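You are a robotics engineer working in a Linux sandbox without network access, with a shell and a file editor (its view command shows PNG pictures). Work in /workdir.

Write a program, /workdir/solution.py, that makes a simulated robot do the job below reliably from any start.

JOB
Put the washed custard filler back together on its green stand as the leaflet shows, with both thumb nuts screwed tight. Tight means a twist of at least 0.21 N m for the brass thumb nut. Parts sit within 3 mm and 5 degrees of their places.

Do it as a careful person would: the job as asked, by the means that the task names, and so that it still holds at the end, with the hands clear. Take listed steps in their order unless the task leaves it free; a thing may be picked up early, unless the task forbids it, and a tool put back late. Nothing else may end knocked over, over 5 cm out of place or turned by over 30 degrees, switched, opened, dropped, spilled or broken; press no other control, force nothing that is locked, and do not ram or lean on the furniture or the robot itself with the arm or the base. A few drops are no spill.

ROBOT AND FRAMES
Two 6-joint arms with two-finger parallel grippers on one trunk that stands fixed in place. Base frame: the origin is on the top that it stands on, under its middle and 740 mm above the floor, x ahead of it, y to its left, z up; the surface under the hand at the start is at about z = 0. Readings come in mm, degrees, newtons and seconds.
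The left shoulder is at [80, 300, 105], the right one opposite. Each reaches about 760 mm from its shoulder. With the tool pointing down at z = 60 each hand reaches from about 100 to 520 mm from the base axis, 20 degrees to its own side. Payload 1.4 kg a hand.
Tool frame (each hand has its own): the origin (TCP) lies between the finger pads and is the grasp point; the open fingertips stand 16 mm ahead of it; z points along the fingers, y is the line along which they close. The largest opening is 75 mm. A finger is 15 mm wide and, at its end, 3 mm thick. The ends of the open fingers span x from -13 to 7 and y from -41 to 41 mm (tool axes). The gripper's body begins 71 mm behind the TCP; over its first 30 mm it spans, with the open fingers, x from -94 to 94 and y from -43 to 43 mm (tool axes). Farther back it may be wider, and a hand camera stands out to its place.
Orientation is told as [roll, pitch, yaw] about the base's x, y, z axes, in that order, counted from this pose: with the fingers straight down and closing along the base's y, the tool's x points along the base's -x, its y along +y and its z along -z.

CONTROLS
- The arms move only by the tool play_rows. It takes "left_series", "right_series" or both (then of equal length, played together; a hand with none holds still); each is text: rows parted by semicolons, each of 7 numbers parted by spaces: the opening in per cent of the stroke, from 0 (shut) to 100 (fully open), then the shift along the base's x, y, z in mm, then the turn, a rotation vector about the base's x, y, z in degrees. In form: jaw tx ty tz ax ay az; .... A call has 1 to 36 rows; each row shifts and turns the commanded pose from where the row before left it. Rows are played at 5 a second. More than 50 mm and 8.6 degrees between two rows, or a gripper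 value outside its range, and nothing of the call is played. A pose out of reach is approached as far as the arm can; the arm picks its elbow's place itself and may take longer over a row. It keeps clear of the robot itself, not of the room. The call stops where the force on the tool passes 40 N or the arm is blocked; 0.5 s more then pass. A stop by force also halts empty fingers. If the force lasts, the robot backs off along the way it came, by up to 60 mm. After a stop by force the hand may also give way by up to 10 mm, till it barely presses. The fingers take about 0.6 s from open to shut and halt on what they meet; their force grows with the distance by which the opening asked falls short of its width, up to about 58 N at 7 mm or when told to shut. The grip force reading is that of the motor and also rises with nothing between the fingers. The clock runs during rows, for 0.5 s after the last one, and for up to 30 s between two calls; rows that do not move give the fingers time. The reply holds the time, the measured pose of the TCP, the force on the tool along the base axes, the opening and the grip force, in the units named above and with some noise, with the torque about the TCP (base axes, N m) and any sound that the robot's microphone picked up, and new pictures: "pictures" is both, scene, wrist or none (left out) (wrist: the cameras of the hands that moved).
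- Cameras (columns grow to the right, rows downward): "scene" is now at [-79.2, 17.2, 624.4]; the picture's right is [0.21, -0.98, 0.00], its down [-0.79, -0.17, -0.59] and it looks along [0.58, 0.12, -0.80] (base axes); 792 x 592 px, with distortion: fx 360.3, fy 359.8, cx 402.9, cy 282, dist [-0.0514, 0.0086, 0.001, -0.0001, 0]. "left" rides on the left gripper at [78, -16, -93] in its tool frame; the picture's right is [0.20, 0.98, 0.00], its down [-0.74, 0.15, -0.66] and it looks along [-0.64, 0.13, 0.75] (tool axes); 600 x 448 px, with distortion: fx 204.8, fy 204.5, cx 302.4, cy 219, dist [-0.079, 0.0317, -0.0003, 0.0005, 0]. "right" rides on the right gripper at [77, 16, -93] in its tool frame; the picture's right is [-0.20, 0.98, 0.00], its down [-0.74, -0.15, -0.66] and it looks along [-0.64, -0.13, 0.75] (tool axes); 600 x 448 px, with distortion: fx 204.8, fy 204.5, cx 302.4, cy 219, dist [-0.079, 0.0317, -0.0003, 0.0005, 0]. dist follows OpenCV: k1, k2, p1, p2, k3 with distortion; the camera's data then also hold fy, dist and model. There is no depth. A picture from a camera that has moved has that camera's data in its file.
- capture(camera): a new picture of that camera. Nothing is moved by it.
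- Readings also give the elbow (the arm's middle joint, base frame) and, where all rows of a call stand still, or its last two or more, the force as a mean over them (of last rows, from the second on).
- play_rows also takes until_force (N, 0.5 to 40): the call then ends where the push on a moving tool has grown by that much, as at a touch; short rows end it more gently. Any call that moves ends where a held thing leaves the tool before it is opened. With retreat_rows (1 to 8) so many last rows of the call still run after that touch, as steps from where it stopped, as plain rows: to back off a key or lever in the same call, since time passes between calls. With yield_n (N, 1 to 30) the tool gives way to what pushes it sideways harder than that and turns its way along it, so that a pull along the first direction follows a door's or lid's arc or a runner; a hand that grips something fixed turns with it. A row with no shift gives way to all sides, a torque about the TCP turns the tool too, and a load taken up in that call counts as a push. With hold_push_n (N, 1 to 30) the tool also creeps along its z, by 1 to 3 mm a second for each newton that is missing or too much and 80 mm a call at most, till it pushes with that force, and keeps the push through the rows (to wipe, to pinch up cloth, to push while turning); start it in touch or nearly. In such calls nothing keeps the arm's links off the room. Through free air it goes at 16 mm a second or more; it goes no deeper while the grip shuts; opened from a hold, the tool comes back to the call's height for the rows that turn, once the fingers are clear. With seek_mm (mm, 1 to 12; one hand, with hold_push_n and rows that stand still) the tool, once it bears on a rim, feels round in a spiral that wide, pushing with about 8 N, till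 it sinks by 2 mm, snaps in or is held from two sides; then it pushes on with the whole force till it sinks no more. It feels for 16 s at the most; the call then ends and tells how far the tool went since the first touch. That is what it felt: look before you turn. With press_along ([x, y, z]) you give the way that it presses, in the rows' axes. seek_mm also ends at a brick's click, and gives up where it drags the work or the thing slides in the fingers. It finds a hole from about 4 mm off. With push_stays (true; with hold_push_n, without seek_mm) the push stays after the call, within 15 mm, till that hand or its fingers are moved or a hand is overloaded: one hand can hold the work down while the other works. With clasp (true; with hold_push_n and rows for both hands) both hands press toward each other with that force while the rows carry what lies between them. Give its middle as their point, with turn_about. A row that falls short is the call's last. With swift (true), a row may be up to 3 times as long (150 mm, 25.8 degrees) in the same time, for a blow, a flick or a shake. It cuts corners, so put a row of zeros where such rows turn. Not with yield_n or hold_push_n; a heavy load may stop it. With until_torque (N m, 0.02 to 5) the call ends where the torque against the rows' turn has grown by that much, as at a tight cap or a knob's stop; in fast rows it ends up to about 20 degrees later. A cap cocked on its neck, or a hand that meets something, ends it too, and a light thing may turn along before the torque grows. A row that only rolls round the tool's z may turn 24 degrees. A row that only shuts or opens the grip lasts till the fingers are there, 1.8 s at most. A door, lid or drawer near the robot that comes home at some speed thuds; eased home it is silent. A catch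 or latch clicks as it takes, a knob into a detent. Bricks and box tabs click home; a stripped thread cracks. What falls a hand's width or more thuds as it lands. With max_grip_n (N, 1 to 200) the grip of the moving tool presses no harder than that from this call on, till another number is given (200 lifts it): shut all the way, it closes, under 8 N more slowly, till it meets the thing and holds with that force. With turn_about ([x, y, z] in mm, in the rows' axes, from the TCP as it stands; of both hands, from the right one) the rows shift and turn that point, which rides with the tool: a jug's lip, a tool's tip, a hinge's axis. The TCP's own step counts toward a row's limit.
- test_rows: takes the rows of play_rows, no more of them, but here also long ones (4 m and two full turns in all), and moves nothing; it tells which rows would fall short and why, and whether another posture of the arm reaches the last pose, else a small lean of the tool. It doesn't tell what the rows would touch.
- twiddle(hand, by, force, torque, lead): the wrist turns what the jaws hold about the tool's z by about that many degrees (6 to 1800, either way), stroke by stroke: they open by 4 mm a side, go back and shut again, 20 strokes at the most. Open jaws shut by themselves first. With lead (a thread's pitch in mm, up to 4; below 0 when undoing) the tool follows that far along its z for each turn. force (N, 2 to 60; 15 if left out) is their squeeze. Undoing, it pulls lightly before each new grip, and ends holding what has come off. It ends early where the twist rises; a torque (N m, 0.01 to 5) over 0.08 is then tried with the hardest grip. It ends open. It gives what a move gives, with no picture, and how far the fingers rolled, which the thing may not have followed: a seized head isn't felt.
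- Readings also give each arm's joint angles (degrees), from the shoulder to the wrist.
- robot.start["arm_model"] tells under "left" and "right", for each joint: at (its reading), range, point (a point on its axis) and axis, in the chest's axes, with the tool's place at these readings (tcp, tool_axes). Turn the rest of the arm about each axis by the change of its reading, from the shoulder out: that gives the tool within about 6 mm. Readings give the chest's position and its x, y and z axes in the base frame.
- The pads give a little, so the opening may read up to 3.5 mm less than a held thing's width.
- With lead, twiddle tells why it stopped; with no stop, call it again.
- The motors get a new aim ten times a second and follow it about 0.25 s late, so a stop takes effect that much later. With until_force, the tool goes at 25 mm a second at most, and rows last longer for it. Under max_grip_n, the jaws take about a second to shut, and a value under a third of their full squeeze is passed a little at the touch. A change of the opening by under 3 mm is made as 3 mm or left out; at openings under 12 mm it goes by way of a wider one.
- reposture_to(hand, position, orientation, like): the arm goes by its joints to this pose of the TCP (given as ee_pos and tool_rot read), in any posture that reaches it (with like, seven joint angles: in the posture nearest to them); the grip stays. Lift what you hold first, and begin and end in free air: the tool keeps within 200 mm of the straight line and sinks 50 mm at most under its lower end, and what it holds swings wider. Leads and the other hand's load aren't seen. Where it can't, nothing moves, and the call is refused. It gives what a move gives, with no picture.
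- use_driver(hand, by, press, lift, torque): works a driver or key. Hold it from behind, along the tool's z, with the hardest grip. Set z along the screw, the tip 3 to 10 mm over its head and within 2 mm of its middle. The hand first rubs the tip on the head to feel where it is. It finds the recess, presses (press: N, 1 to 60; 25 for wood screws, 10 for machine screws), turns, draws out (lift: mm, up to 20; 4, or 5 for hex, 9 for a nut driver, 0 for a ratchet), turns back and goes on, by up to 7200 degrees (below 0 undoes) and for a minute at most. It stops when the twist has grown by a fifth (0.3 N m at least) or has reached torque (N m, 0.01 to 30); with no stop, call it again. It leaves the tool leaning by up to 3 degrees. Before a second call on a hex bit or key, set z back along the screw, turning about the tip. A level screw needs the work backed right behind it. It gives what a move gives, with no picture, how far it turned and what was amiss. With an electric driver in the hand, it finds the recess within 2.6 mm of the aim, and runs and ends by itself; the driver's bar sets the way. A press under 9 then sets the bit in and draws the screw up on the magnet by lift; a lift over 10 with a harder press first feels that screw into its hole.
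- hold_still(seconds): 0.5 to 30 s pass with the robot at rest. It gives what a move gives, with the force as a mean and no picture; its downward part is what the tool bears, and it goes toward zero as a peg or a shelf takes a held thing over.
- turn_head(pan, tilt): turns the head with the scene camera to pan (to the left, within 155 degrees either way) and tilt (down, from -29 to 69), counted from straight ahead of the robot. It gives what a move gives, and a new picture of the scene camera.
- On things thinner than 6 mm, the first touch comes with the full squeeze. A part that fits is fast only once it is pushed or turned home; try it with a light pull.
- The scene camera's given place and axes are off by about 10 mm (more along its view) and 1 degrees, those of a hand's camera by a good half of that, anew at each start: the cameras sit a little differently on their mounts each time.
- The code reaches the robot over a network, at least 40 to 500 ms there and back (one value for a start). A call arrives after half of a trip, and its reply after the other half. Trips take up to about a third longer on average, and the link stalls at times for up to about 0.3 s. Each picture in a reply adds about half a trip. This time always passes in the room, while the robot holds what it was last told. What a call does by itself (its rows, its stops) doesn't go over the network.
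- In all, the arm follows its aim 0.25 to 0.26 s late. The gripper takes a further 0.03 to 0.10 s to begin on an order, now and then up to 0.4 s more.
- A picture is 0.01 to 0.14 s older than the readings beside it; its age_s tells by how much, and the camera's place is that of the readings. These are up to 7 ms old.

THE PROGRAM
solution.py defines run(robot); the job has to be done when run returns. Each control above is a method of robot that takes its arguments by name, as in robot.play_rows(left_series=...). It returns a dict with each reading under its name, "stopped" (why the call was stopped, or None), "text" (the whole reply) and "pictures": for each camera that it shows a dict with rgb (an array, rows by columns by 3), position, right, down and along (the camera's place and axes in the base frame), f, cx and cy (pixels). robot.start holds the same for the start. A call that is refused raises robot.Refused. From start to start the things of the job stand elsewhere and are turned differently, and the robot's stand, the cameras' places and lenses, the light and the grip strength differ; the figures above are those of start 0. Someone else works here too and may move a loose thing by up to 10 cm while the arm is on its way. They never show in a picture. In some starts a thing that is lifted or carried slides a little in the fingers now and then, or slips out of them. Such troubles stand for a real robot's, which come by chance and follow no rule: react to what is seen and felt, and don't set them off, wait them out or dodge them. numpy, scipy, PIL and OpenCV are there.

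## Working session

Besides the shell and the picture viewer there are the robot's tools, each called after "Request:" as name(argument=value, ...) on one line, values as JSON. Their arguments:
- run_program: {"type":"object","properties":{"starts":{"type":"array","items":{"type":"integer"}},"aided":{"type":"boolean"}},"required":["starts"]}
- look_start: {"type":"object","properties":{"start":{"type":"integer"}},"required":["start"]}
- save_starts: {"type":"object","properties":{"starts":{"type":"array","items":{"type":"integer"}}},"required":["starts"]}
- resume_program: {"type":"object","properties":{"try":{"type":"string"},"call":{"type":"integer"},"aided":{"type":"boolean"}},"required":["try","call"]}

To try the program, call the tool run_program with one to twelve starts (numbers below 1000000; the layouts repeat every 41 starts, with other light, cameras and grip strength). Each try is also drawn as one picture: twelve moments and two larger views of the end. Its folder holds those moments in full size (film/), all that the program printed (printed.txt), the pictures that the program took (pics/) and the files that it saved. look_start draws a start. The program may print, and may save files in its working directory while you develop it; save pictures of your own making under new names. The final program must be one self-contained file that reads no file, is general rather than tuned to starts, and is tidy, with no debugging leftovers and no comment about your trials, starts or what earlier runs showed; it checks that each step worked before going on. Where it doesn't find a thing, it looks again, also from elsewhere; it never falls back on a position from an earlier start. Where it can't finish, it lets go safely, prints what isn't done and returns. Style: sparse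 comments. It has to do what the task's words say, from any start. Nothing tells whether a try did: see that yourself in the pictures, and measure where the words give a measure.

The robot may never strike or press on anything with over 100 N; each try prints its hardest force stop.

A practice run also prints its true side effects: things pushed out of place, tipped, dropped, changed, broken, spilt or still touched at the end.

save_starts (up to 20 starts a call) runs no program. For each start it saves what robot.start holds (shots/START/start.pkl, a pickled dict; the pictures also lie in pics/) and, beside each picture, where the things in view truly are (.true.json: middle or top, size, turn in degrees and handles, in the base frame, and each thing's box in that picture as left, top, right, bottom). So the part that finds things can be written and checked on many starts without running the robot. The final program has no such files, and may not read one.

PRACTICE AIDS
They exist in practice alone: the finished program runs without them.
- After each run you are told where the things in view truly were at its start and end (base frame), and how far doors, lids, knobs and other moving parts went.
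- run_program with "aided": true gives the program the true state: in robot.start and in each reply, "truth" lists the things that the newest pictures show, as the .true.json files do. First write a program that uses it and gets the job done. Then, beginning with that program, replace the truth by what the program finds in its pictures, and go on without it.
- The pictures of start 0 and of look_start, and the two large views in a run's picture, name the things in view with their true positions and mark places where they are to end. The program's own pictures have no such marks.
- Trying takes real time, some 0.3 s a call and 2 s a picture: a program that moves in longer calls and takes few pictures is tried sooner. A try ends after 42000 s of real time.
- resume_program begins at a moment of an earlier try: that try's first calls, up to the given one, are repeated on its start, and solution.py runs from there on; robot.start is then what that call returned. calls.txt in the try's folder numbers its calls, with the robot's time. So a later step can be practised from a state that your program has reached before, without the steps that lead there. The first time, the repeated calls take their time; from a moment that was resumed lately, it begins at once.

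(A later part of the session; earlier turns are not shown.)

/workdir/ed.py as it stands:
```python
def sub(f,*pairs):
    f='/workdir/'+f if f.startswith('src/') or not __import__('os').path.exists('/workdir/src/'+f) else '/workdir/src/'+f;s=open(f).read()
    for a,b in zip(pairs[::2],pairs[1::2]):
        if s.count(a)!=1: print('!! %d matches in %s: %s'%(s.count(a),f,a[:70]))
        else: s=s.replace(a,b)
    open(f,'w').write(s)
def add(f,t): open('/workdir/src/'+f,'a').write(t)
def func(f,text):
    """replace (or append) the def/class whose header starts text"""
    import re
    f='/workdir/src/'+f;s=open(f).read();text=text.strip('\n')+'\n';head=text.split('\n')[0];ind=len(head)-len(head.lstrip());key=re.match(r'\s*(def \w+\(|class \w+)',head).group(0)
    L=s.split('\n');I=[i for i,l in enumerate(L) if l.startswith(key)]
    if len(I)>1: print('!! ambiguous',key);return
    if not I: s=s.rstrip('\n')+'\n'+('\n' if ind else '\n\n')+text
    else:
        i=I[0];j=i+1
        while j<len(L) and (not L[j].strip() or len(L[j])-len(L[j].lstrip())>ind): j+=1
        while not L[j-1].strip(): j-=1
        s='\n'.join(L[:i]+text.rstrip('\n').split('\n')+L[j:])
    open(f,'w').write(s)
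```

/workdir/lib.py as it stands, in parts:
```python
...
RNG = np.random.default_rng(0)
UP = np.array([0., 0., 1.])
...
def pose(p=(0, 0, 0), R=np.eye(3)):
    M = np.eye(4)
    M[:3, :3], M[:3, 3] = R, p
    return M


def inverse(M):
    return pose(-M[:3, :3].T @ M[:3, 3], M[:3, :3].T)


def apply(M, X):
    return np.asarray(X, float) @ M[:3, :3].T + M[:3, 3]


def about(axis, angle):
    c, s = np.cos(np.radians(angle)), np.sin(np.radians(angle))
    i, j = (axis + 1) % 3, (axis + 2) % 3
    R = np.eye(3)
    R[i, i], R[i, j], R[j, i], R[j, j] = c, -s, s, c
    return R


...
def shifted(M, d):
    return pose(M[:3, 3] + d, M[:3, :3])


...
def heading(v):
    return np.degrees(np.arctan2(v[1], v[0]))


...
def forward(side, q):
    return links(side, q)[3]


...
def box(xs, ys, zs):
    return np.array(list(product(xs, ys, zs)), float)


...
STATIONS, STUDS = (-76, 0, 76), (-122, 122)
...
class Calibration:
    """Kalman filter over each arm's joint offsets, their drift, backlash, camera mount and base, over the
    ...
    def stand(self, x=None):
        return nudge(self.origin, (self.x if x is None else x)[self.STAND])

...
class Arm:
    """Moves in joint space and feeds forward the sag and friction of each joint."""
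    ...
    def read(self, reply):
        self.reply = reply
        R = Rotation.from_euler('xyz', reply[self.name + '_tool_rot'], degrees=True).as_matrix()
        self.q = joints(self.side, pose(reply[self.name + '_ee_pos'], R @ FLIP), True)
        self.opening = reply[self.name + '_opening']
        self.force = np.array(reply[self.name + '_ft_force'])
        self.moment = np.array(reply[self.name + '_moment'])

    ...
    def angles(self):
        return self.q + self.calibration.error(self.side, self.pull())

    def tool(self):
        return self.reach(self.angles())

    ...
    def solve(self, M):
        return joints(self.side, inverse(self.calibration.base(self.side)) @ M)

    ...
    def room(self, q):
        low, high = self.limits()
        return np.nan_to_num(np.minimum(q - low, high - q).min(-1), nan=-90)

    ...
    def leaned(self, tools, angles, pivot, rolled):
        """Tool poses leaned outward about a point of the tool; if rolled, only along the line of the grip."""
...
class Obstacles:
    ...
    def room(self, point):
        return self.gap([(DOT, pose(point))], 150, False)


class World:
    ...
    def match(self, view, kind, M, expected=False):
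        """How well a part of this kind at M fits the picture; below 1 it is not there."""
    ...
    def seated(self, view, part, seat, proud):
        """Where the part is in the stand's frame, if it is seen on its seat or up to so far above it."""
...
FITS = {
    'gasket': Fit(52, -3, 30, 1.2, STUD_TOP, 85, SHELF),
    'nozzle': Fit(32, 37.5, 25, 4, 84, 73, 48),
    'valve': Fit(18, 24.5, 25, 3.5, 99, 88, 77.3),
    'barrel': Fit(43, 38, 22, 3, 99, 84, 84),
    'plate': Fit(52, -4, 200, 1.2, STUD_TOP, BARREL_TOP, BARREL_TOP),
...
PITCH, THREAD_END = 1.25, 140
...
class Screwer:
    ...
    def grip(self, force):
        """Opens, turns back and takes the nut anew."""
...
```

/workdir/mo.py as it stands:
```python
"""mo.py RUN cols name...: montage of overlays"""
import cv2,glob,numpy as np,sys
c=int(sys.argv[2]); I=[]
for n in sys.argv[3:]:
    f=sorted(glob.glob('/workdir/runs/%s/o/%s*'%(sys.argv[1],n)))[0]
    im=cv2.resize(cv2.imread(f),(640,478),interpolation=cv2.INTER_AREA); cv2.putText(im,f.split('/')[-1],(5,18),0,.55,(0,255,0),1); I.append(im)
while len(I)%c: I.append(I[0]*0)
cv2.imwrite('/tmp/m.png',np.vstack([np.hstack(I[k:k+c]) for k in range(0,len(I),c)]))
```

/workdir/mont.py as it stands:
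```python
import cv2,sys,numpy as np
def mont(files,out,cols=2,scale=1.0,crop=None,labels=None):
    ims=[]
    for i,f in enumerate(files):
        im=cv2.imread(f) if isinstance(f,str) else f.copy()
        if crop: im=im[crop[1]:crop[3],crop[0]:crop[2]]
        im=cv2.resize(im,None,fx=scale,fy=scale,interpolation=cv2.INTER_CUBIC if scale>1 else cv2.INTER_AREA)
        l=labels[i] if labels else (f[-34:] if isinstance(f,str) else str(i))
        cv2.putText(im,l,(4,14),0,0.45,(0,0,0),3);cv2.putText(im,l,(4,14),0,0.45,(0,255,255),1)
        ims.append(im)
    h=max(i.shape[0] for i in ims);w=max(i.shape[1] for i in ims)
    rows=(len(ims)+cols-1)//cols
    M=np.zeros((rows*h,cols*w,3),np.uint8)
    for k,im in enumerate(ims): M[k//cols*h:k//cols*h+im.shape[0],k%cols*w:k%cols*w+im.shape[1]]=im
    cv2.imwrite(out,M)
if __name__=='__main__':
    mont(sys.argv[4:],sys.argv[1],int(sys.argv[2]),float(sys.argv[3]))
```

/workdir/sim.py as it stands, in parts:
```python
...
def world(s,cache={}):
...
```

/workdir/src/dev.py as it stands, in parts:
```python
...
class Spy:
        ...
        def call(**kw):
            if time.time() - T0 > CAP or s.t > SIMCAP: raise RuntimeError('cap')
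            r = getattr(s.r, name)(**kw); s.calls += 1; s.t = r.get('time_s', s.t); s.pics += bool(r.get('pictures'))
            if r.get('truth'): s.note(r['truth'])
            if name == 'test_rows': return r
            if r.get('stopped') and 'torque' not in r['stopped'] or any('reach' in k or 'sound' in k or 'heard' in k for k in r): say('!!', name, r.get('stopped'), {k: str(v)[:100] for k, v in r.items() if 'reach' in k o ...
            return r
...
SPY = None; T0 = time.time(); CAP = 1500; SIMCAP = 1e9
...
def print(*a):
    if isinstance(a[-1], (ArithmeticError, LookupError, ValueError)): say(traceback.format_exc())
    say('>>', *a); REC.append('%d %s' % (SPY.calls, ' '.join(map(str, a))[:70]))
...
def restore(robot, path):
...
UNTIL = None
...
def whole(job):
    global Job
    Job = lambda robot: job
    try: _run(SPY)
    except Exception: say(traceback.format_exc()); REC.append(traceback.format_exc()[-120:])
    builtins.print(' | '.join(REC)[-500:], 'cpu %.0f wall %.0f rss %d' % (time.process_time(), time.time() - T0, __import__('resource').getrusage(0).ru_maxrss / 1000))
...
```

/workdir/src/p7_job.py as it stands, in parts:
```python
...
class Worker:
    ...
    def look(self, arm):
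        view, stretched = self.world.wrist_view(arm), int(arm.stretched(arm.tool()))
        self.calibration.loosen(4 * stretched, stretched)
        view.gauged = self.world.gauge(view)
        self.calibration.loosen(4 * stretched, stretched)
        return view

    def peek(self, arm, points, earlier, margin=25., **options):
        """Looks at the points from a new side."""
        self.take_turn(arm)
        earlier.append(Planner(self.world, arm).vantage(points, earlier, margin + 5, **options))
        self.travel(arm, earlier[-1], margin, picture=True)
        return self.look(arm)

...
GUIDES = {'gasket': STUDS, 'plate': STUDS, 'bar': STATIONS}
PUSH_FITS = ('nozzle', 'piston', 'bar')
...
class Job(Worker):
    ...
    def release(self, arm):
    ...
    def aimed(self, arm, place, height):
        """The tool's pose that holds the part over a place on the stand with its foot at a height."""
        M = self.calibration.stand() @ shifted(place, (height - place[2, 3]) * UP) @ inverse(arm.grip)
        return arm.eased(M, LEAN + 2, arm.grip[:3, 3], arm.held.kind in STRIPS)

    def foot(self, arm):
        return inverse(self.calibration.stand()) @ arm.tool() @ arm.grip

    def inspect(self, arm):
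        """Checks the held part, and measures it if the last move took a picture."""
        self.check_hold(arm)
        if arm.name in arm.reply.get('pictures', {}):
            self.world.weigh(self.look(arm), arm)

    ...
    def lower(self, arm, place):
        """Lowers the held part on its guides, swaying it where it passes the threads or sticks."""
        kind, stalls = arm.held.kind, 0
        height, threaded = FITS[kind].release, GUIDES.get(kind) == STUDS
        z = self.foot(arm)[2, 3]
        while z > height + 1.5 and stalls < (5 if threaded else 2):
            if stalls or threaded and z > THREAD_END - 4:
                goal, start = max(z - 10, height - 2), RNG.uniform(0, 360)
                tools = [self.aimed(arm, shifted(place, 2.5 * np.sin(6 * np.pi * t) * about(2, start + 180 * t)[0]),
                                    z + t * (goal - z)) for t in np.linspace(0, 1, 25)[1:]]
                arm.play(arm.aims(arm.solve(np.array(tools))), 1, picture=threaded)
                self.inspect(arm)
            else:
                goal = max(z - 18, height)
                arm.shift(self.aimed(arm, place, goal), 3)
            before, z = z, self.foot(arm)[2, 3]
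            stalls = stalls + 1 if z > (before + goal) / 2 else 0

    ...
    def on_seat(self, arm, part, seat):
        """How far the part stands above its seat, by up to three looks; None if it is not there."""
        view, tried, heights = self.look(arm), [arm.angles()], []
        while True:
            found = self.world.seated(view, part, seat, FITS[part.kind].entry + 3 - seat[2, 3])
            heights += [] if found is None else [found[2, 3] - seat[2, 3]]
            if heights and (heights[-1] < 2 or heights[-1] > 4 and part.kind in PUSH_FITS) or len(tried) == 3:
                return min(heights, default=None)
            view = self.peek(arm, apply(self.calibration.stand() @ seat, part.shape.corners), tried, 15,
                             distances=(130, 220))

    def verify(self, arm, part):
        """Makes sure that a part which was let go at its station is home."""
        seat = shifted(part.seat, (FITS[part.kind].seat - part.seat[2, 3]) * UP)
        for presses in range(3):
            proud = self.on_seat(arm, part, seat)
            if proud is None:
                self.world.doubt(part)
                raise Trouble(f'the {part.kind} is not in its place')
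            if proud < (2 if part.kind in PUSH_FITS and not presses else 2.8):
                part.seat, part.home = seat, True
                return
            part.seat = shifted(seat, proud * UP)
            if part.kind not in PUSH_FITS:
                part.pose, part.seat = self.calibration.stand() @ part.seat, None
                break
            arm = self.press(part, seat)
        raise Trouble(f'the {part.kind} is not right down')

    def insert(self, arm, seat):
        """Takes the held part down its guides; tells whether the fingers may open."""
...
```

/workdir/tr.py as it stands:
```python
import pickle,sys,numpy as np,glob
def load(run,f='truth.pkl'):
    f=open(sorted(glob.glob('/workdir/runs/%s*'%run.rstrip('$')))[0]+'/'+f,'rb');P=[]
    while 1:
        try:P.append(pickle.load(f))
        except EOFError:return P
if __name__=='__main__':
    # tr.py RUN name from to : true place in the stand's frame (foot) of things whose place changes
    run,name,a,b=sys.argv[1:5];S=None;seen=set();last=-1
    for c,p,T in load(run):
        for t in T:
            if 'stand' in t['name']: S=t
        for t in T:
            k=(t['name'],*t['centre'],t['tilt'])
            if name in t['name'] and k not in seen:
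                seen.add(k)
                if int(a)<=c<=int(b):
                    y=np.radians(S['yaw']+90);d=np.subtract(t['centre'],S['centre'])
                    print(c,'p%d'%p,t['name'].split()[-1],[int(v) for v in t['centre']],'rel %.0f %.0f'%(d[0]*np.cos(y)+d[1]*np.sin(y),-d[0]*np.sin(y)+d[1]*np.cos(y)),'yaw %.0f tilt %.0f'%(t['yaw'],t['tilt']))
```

View /tmp/m.png

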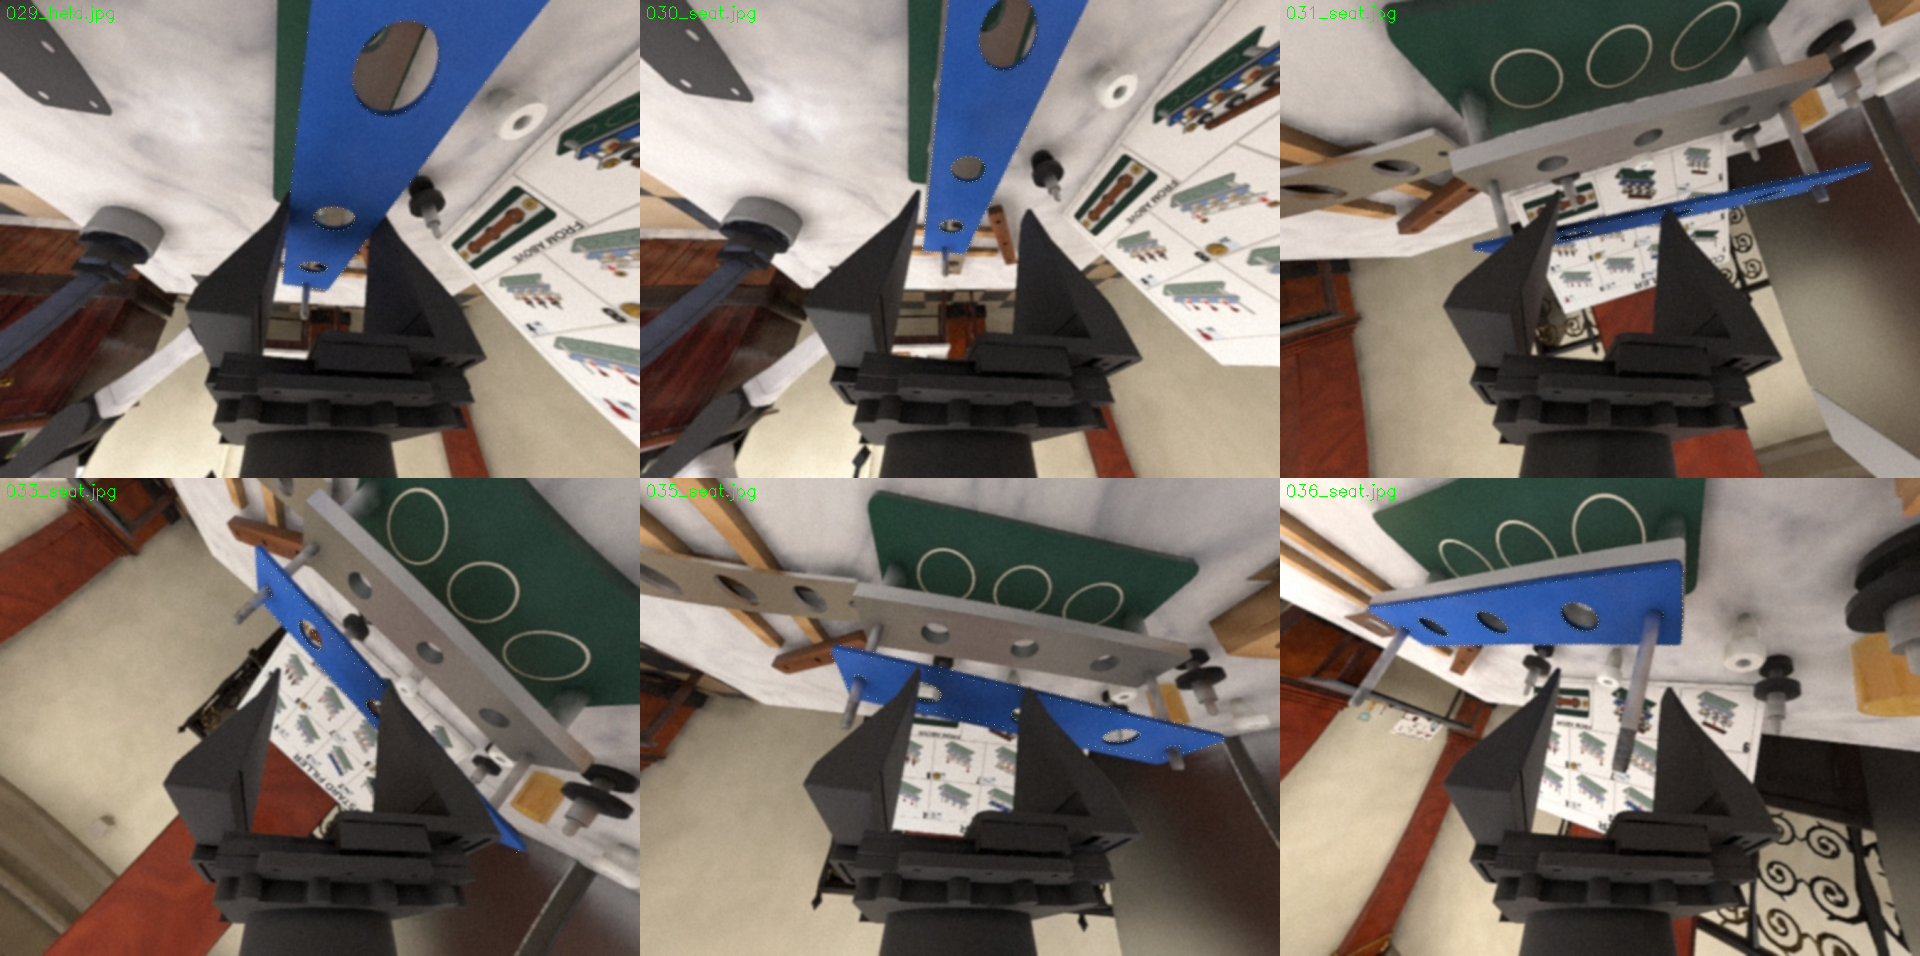

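```bash
cd /workdir && cat dbg.py | head -40; cat build.py; sed -n 190,260p src/dev.py; grep -n "Q_MIN\b.*=\|Q_MAX.*=" src/p1*.py; grep -n "eased" src/p*.py
```

```text
import pickle,cv2,numpy as np
import lib
from lib import *
from mont import mont
np.set_printoptions(precision=2,suppress=True,linewidth=200)
def given(p): return pose(p['position'],Rotation.from_matrix(np.array([p['right'],p['down'],p['along']]).T).as_matrix())
def draw(view,items,scale=2,im=None,col=(0,255,255)):
    if im is None: im=cv2.resize(np.uint8(view.image[...,::-1].clip(0,255)),None,fx=scale,fy=scale,interpolation=cv2.INTER_CUBIC)
    for shape,M,*c in items:
        X=visible_edges(view,shape,M)[0] if len(shape.edges) else apply(M,shape.surface())
        for u in (view.project(X)+.5)*scale-.5:
            if 0<=u[0]<im.shape[1]-1 and 0<=u[1]<im.shape[0]-1: im[int(round(u[1])),int(round(u[0]))]=c[0] if c else col
    return im
def armbodies(d,h):
    s=SIDES[h];L=links(s,np.delete(d[h+'_joint angles'],2))
    return list(zip(LINKS,L))+[(fingers(75),L[3]),(palm(s),L[3]),(camera(s),L[3]),(PEDESTAL,pose([60,300*s,0]))]
import glob,sys
parts=sorted(glob.glob('/workdir/src/p*.py'))
src=''.join(open(p).read() for p in parts)
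open('/workdir/lib.py','w').write(src)
extra=''.join(open('/workdir/src/'+f).read() for f in sys.argv[1:] if f!='-')
if sys.argv[1:]: open('/workdir/solution.py','w').write(src+extra)
    job.clamped = True
SEED = 0
START = int((re.findall(r'start(\d+)', os.getcwd()) or [0])[0])
logged(Worker, 'examine', lambda a, r: (a[1].kind, a[1].middle().round().tolist(), round(lean(a[1].pose)), round(float(a[1].match), 1))); logged(Job, 'shove', lambda a, r: (r, a[1].kind, a[1].middle().round().tolist())); logged(Job, 'let_go')
89:Q_MIN = np.array([-144., -84., 22., -84., 6., -114.7])
90:Q_MAX = np.array([169., 114., 171., 84.8, 174., 114.7])
src/p4_rig.py:182:    def eased(self, M, most, pivot=PAD, rolled=False):
src/p6_plan.py:159:            q = self.arm.solve(self.arm.eased(shifted(M, z * UP), LEAN, PAD, kind in STRIPS))
src/p6_plan.py:174:            way = [q for z in (40, 30, 20, 10, 0) for q in arm.run_up(arm.eased(shifted(M, z * UP), 2 * LEAN))]
src/p7_job.py:48:        self.travel(arm, arm.run_up(arm.eased(shifted(M, 6 * UP), 2 * LEAN))[0], 15)
src/p7_job.py:49:        arm.settle(arm.eased(M, 2 * LEAN), tolerance, tries=2, picture=True)
src/p7_job.py:53:            M = arm.eased(shifted(arm.tool(), up * UP), LEAN + up / 6, PAD, kind in STRIPS)
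src/p7_job.py:63:        ways = [arm.solve(arm.eased(shifted(arm.tool(), d), LEAN)) for d in box((-25, 0, 25), (-25, 0, 25), (10, 40))]
src/p7_job.py:484:        return arm.eased(M, LEAN + 2, arm.grip[:3, 3], arm.held.kind in STRIPS)
```

```bash
cd /workdir && cat src/p6_plan.py
```

```text
# ---------------------------------------------------------------- planning

PARK = np.array([0., -42., 90., 42., 90., 0.])
# Width in the fingers, how low they reach on it, their squeeze, how far off its guides still catch it, and
# the height of its foot where it meets them, where it is let go and where it sits.
Fit = namedtuple('Fit', 'width reach squeeze catch entry release seat')
FITS = {
    'gasket': Fit(52, -3, 30, 1.2, STUD_TOP, 85, SHELF),
    'nozzle': Fit(32, 37.5, 25, 4, 84, 73, 48),
    'valve': Fit(18, 24.5, 25, 3.5, 99, 88, 77.3),
    'barrel': Fit(43, 38, 22, 3, 99, 84, 84),
    'plate': Fit(52, -4, 200, 1.2, STUD_TOP, BARREL_TOP, BARREL_TOP),
    'nut': Fit(28, 3.5, 30, 2, STUD_TOP, 159.5, 159.5),
    'piston': Fit(16, 53, 40, 2.3, 152, 118.6, 118.6),
    'bar': Fit(28, 2.5, 50, 2.3, 205.6, 188.1, 188.1),
}
Plan = namedtuple('Plan', 'cost arm grasp opening')
PITCH, THREAD_END = 1.25, 140
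TILTS = (10, 17, 24, 31, 38, 45, 53)
LEAN = 8
# How far parts may be tipped when they are put down, and the tilts that some of them then sink to.
SET_DOWN = {'nozzle': (78, 0, 112, 180), 'valve': (84, 112, 180), 'barrel': (0, 90), 'nut': (0, 90, 104, 180),
            'piston': (0, 80, 112), 'bar': (0, 42, 90)}
SINKS = {('nozzle', 112): 78, ('valve', 112): 84, ('nut', 104): 90, ('bar', 42): 0}
# Room left to the robot's own body: what its guard always accepts, and the least that it may.
ROOMY, SNUG = 20, -3
PLAY = 5
BACK = pose([0, 0, -42])
SHUT = 3


def parked(arm):
    return abs(arm.angles() - PARK).max() < 8


def facing(yaw, tilt, roll=0):
    return about(2, yaw) @ about(1, -tilt) @ about(0, roll) @ FLIP


def tip_depth(R):
    """How far the finger ends reach below the pads' middle."""
    return -min((R @ ([x, 0, z] - PAD))[2] for z, xs, _ in FINGER[:3] for x in xs)


def holding(kind, yaw, tilt, along=0):
    """The tool's pose in a part's own frame."""
    R = facing(yaw, tilt)
    return pose([0, along, FITS[kind].reach + min(tip_depth(R), 11.5)] - R @ PAD, R)


def sideways(tool):
    """Whether one finger is under the other, so that the hand has to back out before it can rise."""
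    return abs(tool[..., 2, 1]) > .5


def width(kind, grip):
    """The width between the pads of a part whose pose in the tool's frame is grip."""
    shape = SHAPES[kind]
    if abs(grip[1, 2]) > .7:
        return shape.high[2]
    z = np.clip(apply(inverse(grip), PAD)[2], 0, shape.high[2])
    return 2 * max((max(r0, r1) for r0, z0, r1, z1, _ in shape.cones if z0 - 6 < z < z1 + 6), default=shape.high[0])


def gape(part, tool, guard):
    spare = 9 if part.cornered else 12 if guard == SNUG else 18
    return min(width(part.kind, inverse(tool) @ part.pose) + spare, 75)


class Planner:
    def __init__(self, world, arm, skip=(), other_at=None, guard=ROOMY):
        self.world, self.arm, self.guard = world, arm, guard
        self.closest = 1 if any(part.cornered for part in skip) else 4
        bodies = world.obstacles(arm, skip, other_at, guard)
        self.obstacles, self.for_load = Obstacles(bodies), Obstacles([body[:2] for body in bodies])
        tall = [body for body in bodies if body[0].high[2] > PEDESTAL.high[2] or body[1][2, 3] > 60]
        self.for_upper = Obstacles(tall)

    def gap(self, q, opening, enough=25., fingers_up=0., load=True):
        arm = self.arm
        tips, *rest, upper, fore, wrist = arm.bodies(q, opening)
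        hand = [(tips[0], shifted(tips[1], fingers_up * UP)), *rest, wrist]
        least = self.for_upper.gap([upper], self.obstacles.gap([*hand, fore], enough), False)
        if load and arm.held:
            hand.append((arm.held.shape, tips[1] @ arm.grip))
            least = self.for_load.gap(hand[-1:], least)
        return Obstacles([(*upper, self.guard - 6)]).gap(hand, least, False)

    def passable(self, stops, margin, ends):
        arm = self.arm
        path = np.vstack([np.linspace(a, b, int(abs(b - a).max() / 2.5) + 2)[1:] for a, b in zip(stops, stops[1:])])
        tools = np.array([forward(arm.side, q) for q in (stops[0], *path)])
        if length(wrist_point(arm.side, tools)[:, :2]).min() < 25:
            return False
        along = np.cumsum(length(np.diff(tools[:, :3, 3], axis=0)))
        need = np.minimum(margin, np.minimum(ends[0] + .2 * along, ends[1] + .2 * (along[-1] - along)) - 2)
        return all(self.gap(path[k], arm.span(), need[k] + 1) >= need[k] for k in RNG.permutation(len(path)))

    def route(self, goal, margin=25.):
        arm = self.arm
        start = arm.angles()
        ends = [self.gap(q, arm.span(), margin) for q in (start, goal)]
        options = [[start, goal]]
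        for k in range(240):
            raised = np.zeros((2, 6))
            raised[:, 1:4] = RNG.uniform([-45, -35, -20], [5, 30, 15], (2, 3)) * (k + 12) / 150
            raised[:, 4:] = RNG.normal(0, k / 12, (2, 2))
            between = np.array([RNG.uniform(0, .15), RNG.uniform(.85, 1)] if k % 3 else [RNG.uniform(.1, .9)])
            vias = start + np.outer(between, goal - start) + raised[:len(between)]
            options.append([start, *arm.within(vias), goal])
        options.sort(key=lambda stops: length(np.diff(stops, axis=0) * [1, 1, 1, .6, .5, .3]).sum())
        for allowed in (margin, margin / 2, 6):
            for stops in options:
                if self.passable(stops, allowed, ends) and (self.guard == ROOMY or arm.allowed(
                        np.vstack([np.linspace(a, b, 11)[1:] for a, b in zip(stops, stops[1:])]))):
                    return stops
        raise Trouble(f'no free way for the {arm.name} arm')

    def vantage(self, points, earlier=(), margin=35., distances=(150, 360), of=None):
        """A posture from which the hand's camera sees most of the points, unlike the earlier ones."""
        arm, world = self.arm, self.world
        middle, mount = points.mean(0), world.calibration.mount(arm.side)
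        outward, tools = heading(arm.outward(middle)), []
        for yaw, tilt, roll, x, y, far in RNG.uniform((-100, -35, -45, -.6, -.8, distances[0]),
                                                      (100, 50, 45, .6, -.2, distances[1]), (3000, 6)):
            R, ray = facing(outward + yaw, tilt, roll), np.array([x, y, 1])
            tools.append(pose(middle - R @ apply(mount, far * ray / length(ray)), R))
        tools = np.array(tools)
        qs = arm.solve(tools)
        usable = (arm.room(qs) > 4) & (tools[:, 2, 3] > 125) & ~arm.stretched(tools)
        view, ranked = View(world.robot.start['pictures'][arm.name], pose()), []
        around = world.bodies([of]) if of else [body for body in world.bodies(stand=False) if body[0].high[2] > 100]
        for M, q in zip(tools[usable][:200], qs[usable]):
            view.pose, view.bodies = M @ mount, arm.hand(M, arm.opening)[:2] + around
            novelty = min([length((q - other) * [1.5, 1.5, 1.5, 1.5, 1, .6]) for other in earlier] + [90])
            score = view.shows(points).mean() + novelty / 200 - length(view.pose[:3, 3] - middle) / 800
            ranked.append((score, tuple(q)))
        for _, q in sorted(ranked, reverse=True):
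            if self.gap(np.array(q), arm.opening, margin + 1) > margin:
                return np.array(q)
        raise Trouble(f'the {arm.name} hand has nowhere to look from')

    def strain(self, tools, rise, kind=None):
        """How awkward each tool pose is, with room to rise from it; inf where out of reach."""
        arm, raised = self.arm, lifted(tools, rise)
        q = arm.solve(tools)
        low, high = arm.room(q), arm.room(arm.solve(raised))
        leaning = arm.room(arm.solve(arm.leaned(raised, LEAN, PAD, kind in STRIPS)))
        cost = (14 - np.minimum(low, high)).clip(0, 30) + abs(q[:, 4] - 90) / 5 + abs(q[:, 5]) / 20
        cost += 20 * arm.stretched(tools)
        return np.where((low > 2) & (np.maximum(high, leaning) > 2), cost + 12 * (high < 2), np.inf)

    def crowding(self, M, opening, rise, kind=None):
        """How tight it is round the hand on its way up from M; inf where it would touch."""
        least = 16.
        for z in np.linspace(0, rise, int(rise / 25) + 2):
            q = self.arm.solve(self.arm.eased(shifted(M, z * UP), LEAN, PAD, kind in STRIPS))
            least = self.gap(q, opening, least, 7., False)
            if not least >= self.closest:
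                return np.inf
        return 120 * (1 / least - 1 / 16)

    def admitted(self, M, opening):
        """Whether the robot's guard lets the hand down onto M, with some play."""
        arm = self.arm
        if self.guard == ROOMY and M[0, 3] > 160:
            return True
        key = (*M.round(1).ravel(), opening, *map(parked, self.world.arms))
        if key not in arm.verdicts:
            if not arm.held and abs(arm.opening - opening) > 3 and self.gap(arm.angles(), opening, 4) > 3:
                arm.set_jaw(opening)
            way = [q for z in (40, 30, 20, 10, 0) for q in arm.run_up(arm.eased(shifted(M, z * UP), 2 * LEAN))]
            around = [shifted(M, d) for d in box((-PLAY, PLAY), (-PLAY, PLAY), (0, 15))]
            path = np.array([*np.linspace(arm.angles(), way[0], 6)[1:], *way])
            arm.verdicts[key] = np.isfinite(path).all() and arm.allowed(path, 5, around)
        return arm.verdicts[key]

    def best(self, tools, opening, rise, kind=None, extra=0.):
        """Cost and index of the best of these tool poses."""
        costs, found = self.strain(tools, rise, kind) + extra, (np.inf, None)
        for k in np.argsort(costs):
            if costs[k] >= found[0] - 2:
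                break
            cost = costs[k] + self.crowding(tools[k], opening, rise, kind)
            if cost < found[0] and self.admitted(tools[k], opening):
                found = cost, k
        return found

    def clumsiness(self, tools, rise, kind, awkward):
        """What it costs that the arm reaches far, or sees a strip only edge-on, where the part meets its
        guides; inf where that makes it too unsteady, unless an awkward pose has to do."""
        arm, raised = self.arm, lifted(tools, rise - 10)
        raised = arm.leaned(raised, (2 - arm.room(arm.solve(raised))).clip(0, LEAN), PAD, kind in STRIPS)
        straight = np.nan_to_num(62 - arm.solve(raised)[:, 2]).clip(0) * (kind in STRIPS)
        unsteady = arm.stretched(raised) | (straight > 17) | (abs(tools[:, 2, 1]) > .9) & (kind in STRIPS)
        trapped = sideways(tools) & (arm.room(arm.solve(tools @ BACK)) < 4)
        return np.where(trapped | unsteady & (not awkward), np.inf, straight + 40 * unsteady)

    def setting(self, kind, grip, places, rise, awkward=True):
        """Cost and index of the best of these poses for a part that is held so."""
        tools = places @ inverse(grip)
        return self.best(tools, width(kind, grip) + 12, rise, kind, self.clumsiness(tools, rise, kind, awkward))


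@lru_cache(maxsize=None)
def strip_holds(kind):
    shape, holds = SHAPES[kind], []
    offsets = {'gasket': (12, 30, 48, 66), 'plate': (12, 28, 44), 'bar': (15, 30, 44, 58)}[kind]
    for tilt, along, yaw, roll in product((-38, -35, -31, -24, -17, 0, 28, 35, *TILTS),
                                          (0, *offsets, *np.negative(offsets)), (-90, 90), (0, -90, 90)):
        M = pose(shape.centre, about(1, roll)) @ pose(-shape.centre) @ holding(kind, yaw, tilt, along)
        hand = [(PALM, M), (camera(1), M), (camera(-1), M)]
        if (kind == 'bar' or not roll) and Obstacles([(shape, pose())]).gap(hand, 7, False) > 6:
            holds.append((abs(tilt) + abs(along) / (2 if kind == 'plate' else 5), M))
    return holds


@lru_cache(maxsize=4)
def pinches(kind, axes, seed):
    """Rough holds, anywhere along a part with these axes or on both its ends, that are good enough to move it."""
    shape, holds, axis = SHAPES[kind], [], 1 if kind in STRIPS else 2
    body, ends = Obstacles([(shape, pose())]), np.diag(shape.high - shape.centre - 5)
    ranges = (0, -45, -35, -1, -6, 0, -4), (360, 55, 35, 1, 6, 0, 1)
    for yaw, tilt, roll, along, *off in np.random.default_rng(seed).uniform(*ranges, (2500, 7)):
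        R = np.reshape(axes, (3, 3)).T @ facing(yaw, tilt, roll)
        askew = np.degrees(np.arcsin(min(abs(R[axis, 1]), 1)))
        if askew > 78 and shape.high[axis] < 65:
            askew, along = 100 - askew, 0
        if askew < (6 if kind in STRIPS else 24):
            M = pose(shape.centre + along * ends[axis] - R @ (PAD - off), R)
            hand = fingers(round(width(kind, inverse(M))) + 9), PALM, camera(1), camera(-1)
            if body.gap([(piece, M) for piece in hand], 1, False) > 0:
                cost = askew + abs(roll) / 2 + abs(tilt) / 4 + 3 * length(off) + abs(along) * shape.radius / 4
                holds.append((cost, [M]))
    return holds


def grasps(part):
    """Families of tool poses on a part, each with a cost; one family holds it the same way."""
    kind, M = part.kind, part.pose
    if part.cornered:
        families = pinches(kind, tuple(M[:3, :3].ravel()), len(part.failed))
    elif kind in STRIPS:
        families = [(cost, [hold]) for cost, hold in strip_holds(kind)]
    elif abs(M[2, 2]) > .9:
        end = pose() if M[2, 2] > 0 else pose((part.shape.high[2] + FITS[kind].reach - 1.5) * UP, FLIP)
        families = [(abs(tilt) + 15 * (tilt < 10), [end @ holding(kind, yaw, tilt) for yaw in range(0, 360, 15)])
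                    for tilt in (-38, -31, -22, -12, 0, *TILTS)]
    else:
        families = [(abs(tilt), [holding(kind, heading(M[2, :2]) + yaw, tilt) for yaw in (0, -15, 15, 180, 165, 195)])
                    for tilt in range(-130, 131, 10)]
    for cost, holds in families:
        tools = M @ np.array(holds)
        half = width(kind, inverse(holds[0])) / 2
        aside = abs(tools[:, 2, 1]) * (half + (6 if part.cornered else 12))
        sunk = (aside + [1.2 + tip_depth(T[:3, :3]) - apply(T, PAD)[2] for T in tools]).clip(0)
        tools[:, 2, 3] += sunk
        usable = (sunk < (7 if part.cornered else 10)) & (tools[:, 2, 2] < -.5)
        if part.cornered and kind not in STRIPS:
            usable &= part.shape.gap(apply(inverse(M) @ tools[0], PAD + box([0], (3 - half, half - 3), [0]))).max() < 1
        for failed in part.failed:
            usable &= abs(tools - failed)[:, :3, :3].max((1, 2)) > .2
        if usable.any():
            yield cost, tools[usable]


def settings(kind, seat):
    """The poses in which a part sits equally well."""
    return np.array([seat @ pose(R=about(2, yaw)) for yaw in range(0, 360, 180 if kind in STRIPS else 15)])


def plan_move(world, part, places, rise, arms=None, skip=()):
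    """The best way to take the part so that it can be brought to one of the places."""
    kind, families, found = part.kind, list(grasps(part)), Plan(np.inf, None, None, None)
    for guard, arm in product((ROOMY, SNUG), arms or world.arms):
        taker, setter = (Planner(world, arm, [part, *skip], PARK, room) for room in (guard, ROOMY))
        options = []
        for cost, tools in families:
            cost += 80 * (guard == SNUG)
            if cost < found.cost:
                bound = cost + taker.strain(tools, 40, kind).min()
                if bound < found.cost:
                    ends = places @ inverse(part.pose) @ tools[0]
                    bound += (setter.strain(ends, rise, kind) + setter.clumsiness(ends, rise, kind, part.awkward)).min()
                    options.append((bound, cost, tools))
        for bound, cost, tools in sorted(options, key=lambda option: option[0]):
            if bound >= found.cost - 2:
                break
            opening = gape(part, tools[0], guard)
            pick, k = taker.best(tools, opening, 40, kind)
            if k is not None:
                cost += pick + setter.setting(kind, inverse(tools[k]) @ part.pose, places, rise, part.awkward)[0]
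                if cost < found.cost:
                    found = Plan(cost, arm, tools[k], opening)
    return found


def rests(world, part):
    """Free places to put a part down, the handiest first; each is a set of like poses."""
    kind, shape = part.kind, part.shape
    things = Obstacles([(MAST, pose()), *(body for body in world.bodies([part]) if body[0] is not RAILS)])
    tilts = [tilt for tilt in SET_DOWN.get(kind, [0]) if part.arm or abs(tilt - lean(part.pose)) < 85]
    if kind == 'bar' and lean(part.pose) > 30 and not part.arm:
        tilts = SET_DOWN[kind][1:]
    elif part.cornered:
        tilts = sorted(tilts, key=lambda tilt: abs(tilt - lean(part.pose)))[:1]
    if kind in STRIPS and 'rails' in world.fixtures and 0 in tilts:
        for yaw, y, x in product((0, -20, 20), (0, -20, 20), (-90, -50, 0, 50)):
            M = world.fixtures['rails'][1] @ pose([x, y, RAILS.high[2]], about(2, yaw))
            if things.gap([(shape, M)], 21, False) > 20:
                yield settings(kind, M)
    things, spots = Obstacles([(MAST, pose()), *world.bodies([part])]), []
    for x, y in product(range(150, 520, 25), range(-300, int(world.bound) - 80, 25)):
        room = min(things.room([x, y, 10]), 90)
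        if room > 50:
            spots.append((length([x - 280, y]) / 6 - room, x, y))
    taken = []
    for _, x, y in sorted(spots):
        if len(taken) < 8 and all(length([x - a, y - b]) > 70 for a, b in taken):
            taken.append((x, y))
    for tilt, (x, y) in product(tilts, taken):
        for yaw in range(0, 360, 30) if tilt % 180 or kind in STRIPS else [0]:
            M = pose([x, y, 0], about(2, yaw)) @ lying(kind, tilt)
            if things.gap([(shape, M)], 21, False) > 20:
                yield settings(kind, M)


def settled(kind, M):
    """Where a part comes to rest when it is put down at M."""
    tilt = SINKS.get((kind, round(lean(M))))
    if tilt is None:
        return M
    return pose([*apply(M, SHAPES[kind].centre)[:2], 0], about(2, heading(M[:3, 2]))) @ lying(kind, tilt)


def onward(world, part, stops, places, rise):
    """Whether the part could be brought to one of the places if it were put down at these stops."""
    state = part.pose, part.arm, part.failed
    part.pose, part.arm, part.failed = settled(part.kind, stops[0]), None, []
    cost = plan_move(world, part, places, rise).cost
    part.pose, part.arm, part.failed = state
    return cost < np.inf


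def neighbours(world, part):
    """The loose parts near this one that could be moved out of its way, the nearest first."""
    near = Obstacles([(part.shape, part.pose)])
    gaps = {other: near.gap([(other.shape, other.pose)], 70, False) for other in world.parts
            if other.loose() and other.kind in FITS and other is not part}
    return sorted((other for other in gaps if gaps[other] < 70 and movable(world, other)), key=gaps.get)


def movable(world, part, skip=()):
    planners = [Planner(world, arm, [part, *skip], PARK, SNUG) for arm in world.arms]
    return any(planner.best(tools, gape(part, tools[0], SNUG), 40, part.kind)[0] < np.inf
               for planner in planners for _, tools in grasps(part))


def escapes(world, part):
    """The shifts along the table that take a part into more open space, the best first."""
    things, shifts = Obstacles([(MAST, pose()), world.wall(), *world.bodies([part])]), []

    def gap(shift):
        return things.gap([(part.shape, shifted(part.pose, shift))], 0, False)

    def openness(shift):
        X = part.middle() + shift
        return min(things.room(X), 70) - length(shift) / 10 + min(X[0], 0)

    for yaw in range(0, 360, 10):
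        way = np.outer(range(0, 130, 10), about(2, yaw)[0])
        shifts.append(max(takewhile(lambda shift: gap(shift) > gap(way[0]) - 2, way), key=openness))
    return sorted((shift for shift in shifts if openness(shift) > openness(0 * shift) + 8), key=openness)[::-1]


def pokes(part, way):
    """Poses of the shut fingers right behind a part that is to be pushed this way, each with a cost."""
    body, middle, across = Obstacles([(part.shape, part.pose)]), part.middle(), np.cross(UP, way)
    X = (apply(part.pose, part.shape.surface()) - middle) @ np.transpose([way, across, UP])
    low, high = X.min(0) + [0, 6, 3], X.max(0) - [0, 6, 3]
    ranges = (0, -45, -35, 4, *low[1:]), (360, 55, 35, 14, *np.maximum(low, high)[1:])
    for yaw, tilt, roll, back, aside, z in RNG.uniform(*ranges, (800, 6)):
        R, met = facing(yaw, tilt, roll), X[(X[:, 2] > z) & (abs(X[:, 1] - aside) < 5)]
        if len(met):
            M = pose(middle + (met[:, 0].min() - back) * way + aside * across - R[:, 2] * 16, R)
            M[2, 3] += middle[2] + z + tip_depth(R) - apply(M, PAD)[2]
            hand = [(piece, shifted(M, up * UP)) for up in (0, 12, 24) for piece in (fingers(SHUT), PALM)]
            if body.gap(hand, 2, False) > 1:
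                yield 3 * abs(aside) + 2 * (z - low[2]) + 20 * abs(R[:, 1] @ across), M


def plan_push(world, part):
    """For a part that cannot be grasped, where the fingers go down behind it and the shift that pushes it."""
    found = Plan(np.inf, None, None, None), None
    for rank, shift in enumerate(escapes(world, part)):
        options = list(pokes(part, shift / length(shift))) if 30 + 4 * rank < found[0].cost else []
        for arm in world.arms * bool(options):
            planner, (costs, tools) = Planner(world, arm, [part], PARK, SNUG), map(np.array, zip(*options))
            stages = np.array([[shifted(M, share * shift) for share in (.2, .4, .7, 1)] for M in tools])
            costs += 4 * rank + planner.strain(stages[:, -1], 40)
            for k in np.flatnonzero(costs < found[0].cost):
                costs[k] += max(planner.crowding(M, SHUT, 0) for M in stages[k])
            cost, k = planner.best(tools, SHUT, 40, extra=np.where(costs < found[0].cost, costs, np.inf))
            if cost < found[0].cost:
                found = Plan(cost, arm, tools[k], SHUT), shift
    return found


def plan_strokes(world, arm, nut, seat):
    """Sweep, tilt and starting yaw of the widest clockwise stroke that the arm can give a nut on this seat.
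    Sweeps are whole facets of the knurl, so that a new grip does not turn the nut."""
    planner, found = Planner(world, arm, [nut], PARK), (0, 0, 0)
    for tilt in TILTS[:6]:
        tools = np.array([seat @ holding('nut', yaw, tilt) for yaw in range(0, -360, -5)])
        low, high = arm.solve(tools), arm.solve(lifted(tools, 8))
        ok = (np.minimum(arm.room(low), arm.room(high)) > 4) & ~arm.stretched(lifted(tools, 20))
        ok &= planner.strain(tools, 30) < np.inf
        ok[ok] = [planner.gap(q, FITS['nut'].width + 14, 8, 7., False) > 7 for q in low[ok]]
        run = best = 0
        for k, free in enumerate(np.tile(ok, 2)):
            run = (run + 5) * free
            if run > best:
                best, middle = run, run / 2 - 2.5 - 5 * k
        sweep = min((best - 5) // 30 * 30, 120)
        if sweep > found[0]:
            found = sweep, tilt, middle + sweep / 2
    return found
```

```bash
cd /workdir && cat > en.py <<'EOF'
import glob,re,sys,collections,numpy as np,os
from tr import load
R=collections.defaultdict(list)
for f in sorted(glob.glob('/workdir/runs/%s*/log.txt'%sys.argv[1])):
    run=f.split('/')[-2]
    if not os.path.exists(f.replace('log.txt','plays.pkl')): continue
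    import pickle
    g=open(f.replace('log.txt','plays.pkl'),'rb');P=[]
    while 1:
        try:P.append(pickle.load(g))
        except Exception:break
    for l in open(f).read().split('\n'):
        m=re.match(r"\[(\d+).*enter \('(\w+)', (array|False)",l)
        if m:
            kind=m[2]; e=dict(gasket=168,plate=168,bar=205.6,nut=168,piston=152,nozzle=84,valve=99,barrel=99)[kind]
            Q=[]
            for p in reversed([p for p in P if p['call']<=int(m[1])]):
                if p['held']!=kind or abs(p['foot'][0,3])>12: break
                Q.append(p)
            over=[p for p in Q if abs(p['foot'][2,3]-e-5)<2.5]
            if over: R[kind].append((round(float(np.degrees(np.arccos(over[-1]['foot'][2,2])))),len(Q),run,m[3]=='False',round(over[-1]['q'][3],1)))
for k,v in R.items():
    print(k)
    for lo,hi in (0,2),(3,4),(5,6),(7,30):
        w=[x for x in v if lo<=x[0]<=hi]
        if w: print('  lean',lo,hi,'n',len(w),'median calls',np.median([x[1] for x in w]),'long',[(x[1],x[2]) for x in w if x[1]>18])
EOF
python en.py '0[6-8]'
```

```text
gasket
  lean 0 2 n 42 median calls 4.0 long [(21, '061_start25'), (21, '066_start189')]
  lean 3 4 n 9 median calls 8.0 long []
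  lean 5 6 n 8 median calls 4.0 long []
  lean 7 30 n 3 median calls 4.0 long []
nozzle
  lean 0 2 n 184 median calls 3.0 long []
valve
  lean 0 2 n 170 median calls 3.0 long []
barrel
  lean 0 2 n 172 median calls 3.0 long []
  lean 3 4 n 1 median calls 5.0 long []
plate
  lean 0 2 n 49 median calls 4.0 long []
  lean 3 4 n 4 median calls 3.5 long []
  lean 5 6 n 5 median calls 3.0 long []
nut
  lean 0 2 n 138 median calls 3.0 long []
piston
  lean 0 2 n 166 median calls 4.0 long []
bar
  lean 0 2 n 51 median calls 3.0 long [(47, '061_start12'), (24, '063_start145'), (28, '071_start413'), (60, '071_start431')]
  lean 3 4 n 5 median calls 3.0 long [(45, '061_start25')]
```

```bash
cd /workdir && cat > /tmp/a.py <<'EOF'
from dbg import *
from tr import load
d=pickle.load(open('/workdir/runs/081_start1012/ck_bar.pkl','rb'))
cal=Calibration(); cal.__dict__.update(d['cal'])
class R: start=d['start']
arm=Arm(R,'left',cal)
P={p['call']:p for p in load('081_start1012','plays.pkl')}
for c in 595,599,612,640,748:
    p=P[c]; arm.q,arm.aim=p['q'],p['aim']; grip=inverse(arm.tool())@cal.stand()@p['foot']
    seat=pose([0,0,210.6],about(2,round(heading(p['foot'][:3,0])/180)*180))
    M=cal.stand()@seat@inverse(grip); A=np.arange(0,10.1,1)
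    T=arm.leaned(np.tile(M,(len(A),1,1)),A,grip[:3,3],True)
    print(c,arm.room(arm.solve(T)),p['aim'][3].round(1),p['q'][3].round(1))
EOF
./py /tmp/a.py; ls runs/081_start1012/o | sed -n '/^12[4-9]/p;/^18[4-7]/p' | tr '\n' ' '; python mo.py 081_start1012 3 126_held 127_held 150_held 171 185_held 187_held
```

```text
595 [-7.11 -5.85 -4.6  -3.35 -2.11 -0.88  0.34  1.56  2.78  3.99  5.19] 81.8 82.9
599 [-10.03  -8.75  -7.49  -6.23  -4.97  -3.73  -2.49  -1.26  -0.03   1.19   2.4 ] 81.2 82.2
612 [-10.72  -9.45  -8.18  -6.93  -5.68  -4.44  -3.2   -1.97  -0.75   0.47   1.68] 82.2 82.9
640 [-12.74 -11.48 -10.23  -8.98  -7.74  -6.51  -5.28  -4.06  -2.84  -1.63  -0.42] 83.1 83.4
748 [-0.96  0.26  1.47  2.68  3.88  5.08  6.28  7.47  8.65  9.84 11.01] 81.9 82.6
124_held.jpg 125_held.jpg 125_stand.jpg 126_held.jpg 128_held.jpg 129_held.jpg 184_held.jpg 185_held.jpg 185_stand.jpg 186_held.jpg 187_held.jpg Traceback (most recent call last):
  File "/workdir/mo.py", line 5, in <module>
    f=sorted(glob.glob('/workdir/runs/%s/o/%s*'%(sys.argv[1],n)))[0]
      ~~~~~~~~~~~~~~~~~~~~~~~~~~~~~~~~~~~~~~~~~~~~~~~~~~~~~~~~~~~^^^
IndexError: list index out of range
```

```bash
cd /workdir && cp -r src src_old81 && cat > /tmp/e3.py <<'EOF'
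from ed import *
sub('p7_job.py', '''        """Lowers the held part on its guides, swaying it where it passes the threads or sticks."""
        kind, stalls = arm.held.kind, 0
        height, threaded = FITS[kind].release, GUIDES.get(kind) == STUDS
        z = self.foot(arm)[2, 3]
        while z > height + 1.5 and stalls < (5 if threaded else 2):
            if stalls or threaded and z > THREAD_END - 4:
                goal, start = max(z - 10, height - 2), RNG.uniform(0, 360)
                tools = [self.aimed(arm, shifted(place, 2.5 * np.sin(6 * np.pi * t) * about(2, start + 180 * t)[0]),
                                    z + t * (goal - z)) for t in np.linspace(0, 1, 25)[1:]]
''', '''        """Lowers the held part on its guides, swaying it where it passes the threads or sticks. A strip that
        hangs by one end would jam, so each try starts level with its higher end."""
        kind, stalls = arm.held.kind, 0
        height, threaded, guides = FITS[kind].release, GUIDES.get(kind) == STUDS, box([0], GUIDES.get(kind, [0]), [0])
        z = apply(self.foot(arm), guides)[:, 2].max()
        while self.foot(arm)[2, 3] > height + 1.5 and stalls < (5 if threaded else 2):
            if stalls or threaded and z > THREAD_END - 4:
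                goal, start = max(z - 10, height - 2), RNG.uniform(0, 360)
                tools = [self.aimed(arm, shifted(place, 2.5 * np.sin(6 * np.pi * t) * about(2, start + 180 * t)[0]),
                                    z + t * (goal - z)) for t in np.arange(-4 if stalls else 1, 25) / 24]
''')
sub('p7_job.py', '''            before, z = z, self.foot(arm)[2, 3]
''', '''            before, z = z, apply(self.foot(arm), guides)[:, 2].max()
''')
sub('p7_job.py', '''        """How far the part stands above its seat, by up to three looks; None if it is not there."""
        view, tried, heights = self.look(arm), [arm.angles()], []
        while True:
            found = self.world.seated(view, part, seat, FITS[part.kind].entry + 3 - seat[2, 3])
            heights += [] if found is None else [found[2, 3] - seat[2, 3]]
            if heights and (heights[-1] < 2 or heights[-1] > 4 and part.kind in PUSH_FITS) or len(tried) == 3:
                return min(heights, default=None)
            view = self.peek(arm, apply(self.calibration.stand() @ seat, part.shape.corners), tried, 15,
                             distances=(130, 220))
''', '''        """How far the part stands above its seat, by up to three looks; None if it is not there."""
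        view, tried, heights = self.look(arm), [arm.angles()], []
        while True:
            found = self.world.seated(view, part, seat, FITS[part.kind].entry + 3 - seat[2, 3])
            if found is not None:
                heights.append(found[2, 3] - seat[2, 3])
                if not part.home:
                    part.seat, part.former = shifted(seat, heights[-1] * UP), self.calibration.stand() @ found
            if heights and (heights[-1] < 2 or heights[-1] > 4 and part.kind in PUSH_FITS) or len(tried) == 3:
                return min(heights, default=None)
            view = self.peek(arm, apply(self.calibration.stand() @ part.seat, part.shape.corners), tried, 15,
                             distances=(130, 220))
''')
sub('p7_job.py', '''                part.pose, part.seat = self.calibration.stand() @ part.seat, None
''', '''                part.pose, part.seat = part.former, None
''')
EOF
./py /tmp/e3.py && grep -n "former" src/p*.py && cat > src/x8.py <<'EOF'

def run(robot):
    global VERBOSE, UNTIL, CAP
    VERBOSE = False; UNTIL = 'gasket'; CAP = 1500
    import sys; sys.path.insert(0, '/workdir')
    from tr import load
    RUN, CALL = '081_start1023', int(open('/workdir/call.txt').read())
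    job = restore(robot, '/workdir/runs/%s/ck_gasket.pkl' % RUN); SPY.calls = CALL
    P = {p['call']: p for p in load(RUN, 'plays.pkl')}; p = P[CALL]
    arm = job.arms[0]; part = [q for q in job.world.parts if q.kind == 'gasket'][0]; seat = part.seat
    arm.read(robot.start); arm.aim = p['aim']; arm.sent = forward(1, arm.aim); part.home = False
    if p['held']:
        part.seat, part.arm, arm.held, arm.jaw = None, arm, part, 0
        arm.grip = arm.taken = inverse(arm.tool()) @ job.calibration.stand() @ p['foot']
        job.inspect(arm); job.lower(arm, seat); part.seat = seat; job.release(arm)
    whole(job)
EOF
python build.py dev.py x8.py && python lint.py && echo 38 > call.txt
```

```text
src/p5_world.py:58:        self.seen_from, self.failed, self.former = np.inf, [], M
src/p5_world.py:313:            part.failed, part.former, part.strayed = old.failed, old.pose, True
src/p7_job.py:113:        """Takes a close look at a part; if it is not there, it counts as missing from its former place."""
src/p7_job.py:118:            part.pose = part.former
src/p7_job.py:447:            part.former, part.pose = part.pose, shifted(part.pose, (arm.tool() - start)[:3, 3] * [1, 1, 0])
src/p7_job.py:608:                    part.seat, part.former = shifted(seat, heights[-1] * UP), self.calibration.stand() @ found
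src/p7_job.py:627:                part.pose, part.seat = part.former, None
unused globals set()
attrs never set ['cost', 'simplices', 'width', 'OPEN', 'start', 'SLACK', 'search', 'STIFFNESS', 'Refused', 'turn_head', 'DRIFT', 'STAND', 'entry', 'play_rows', 'test_rows', 'SAG', 'FRICTION', 'catch', 'equations', 'CENTRES', 'SCENE', 'groups']
attrs never read ['force']
long lines 0
```

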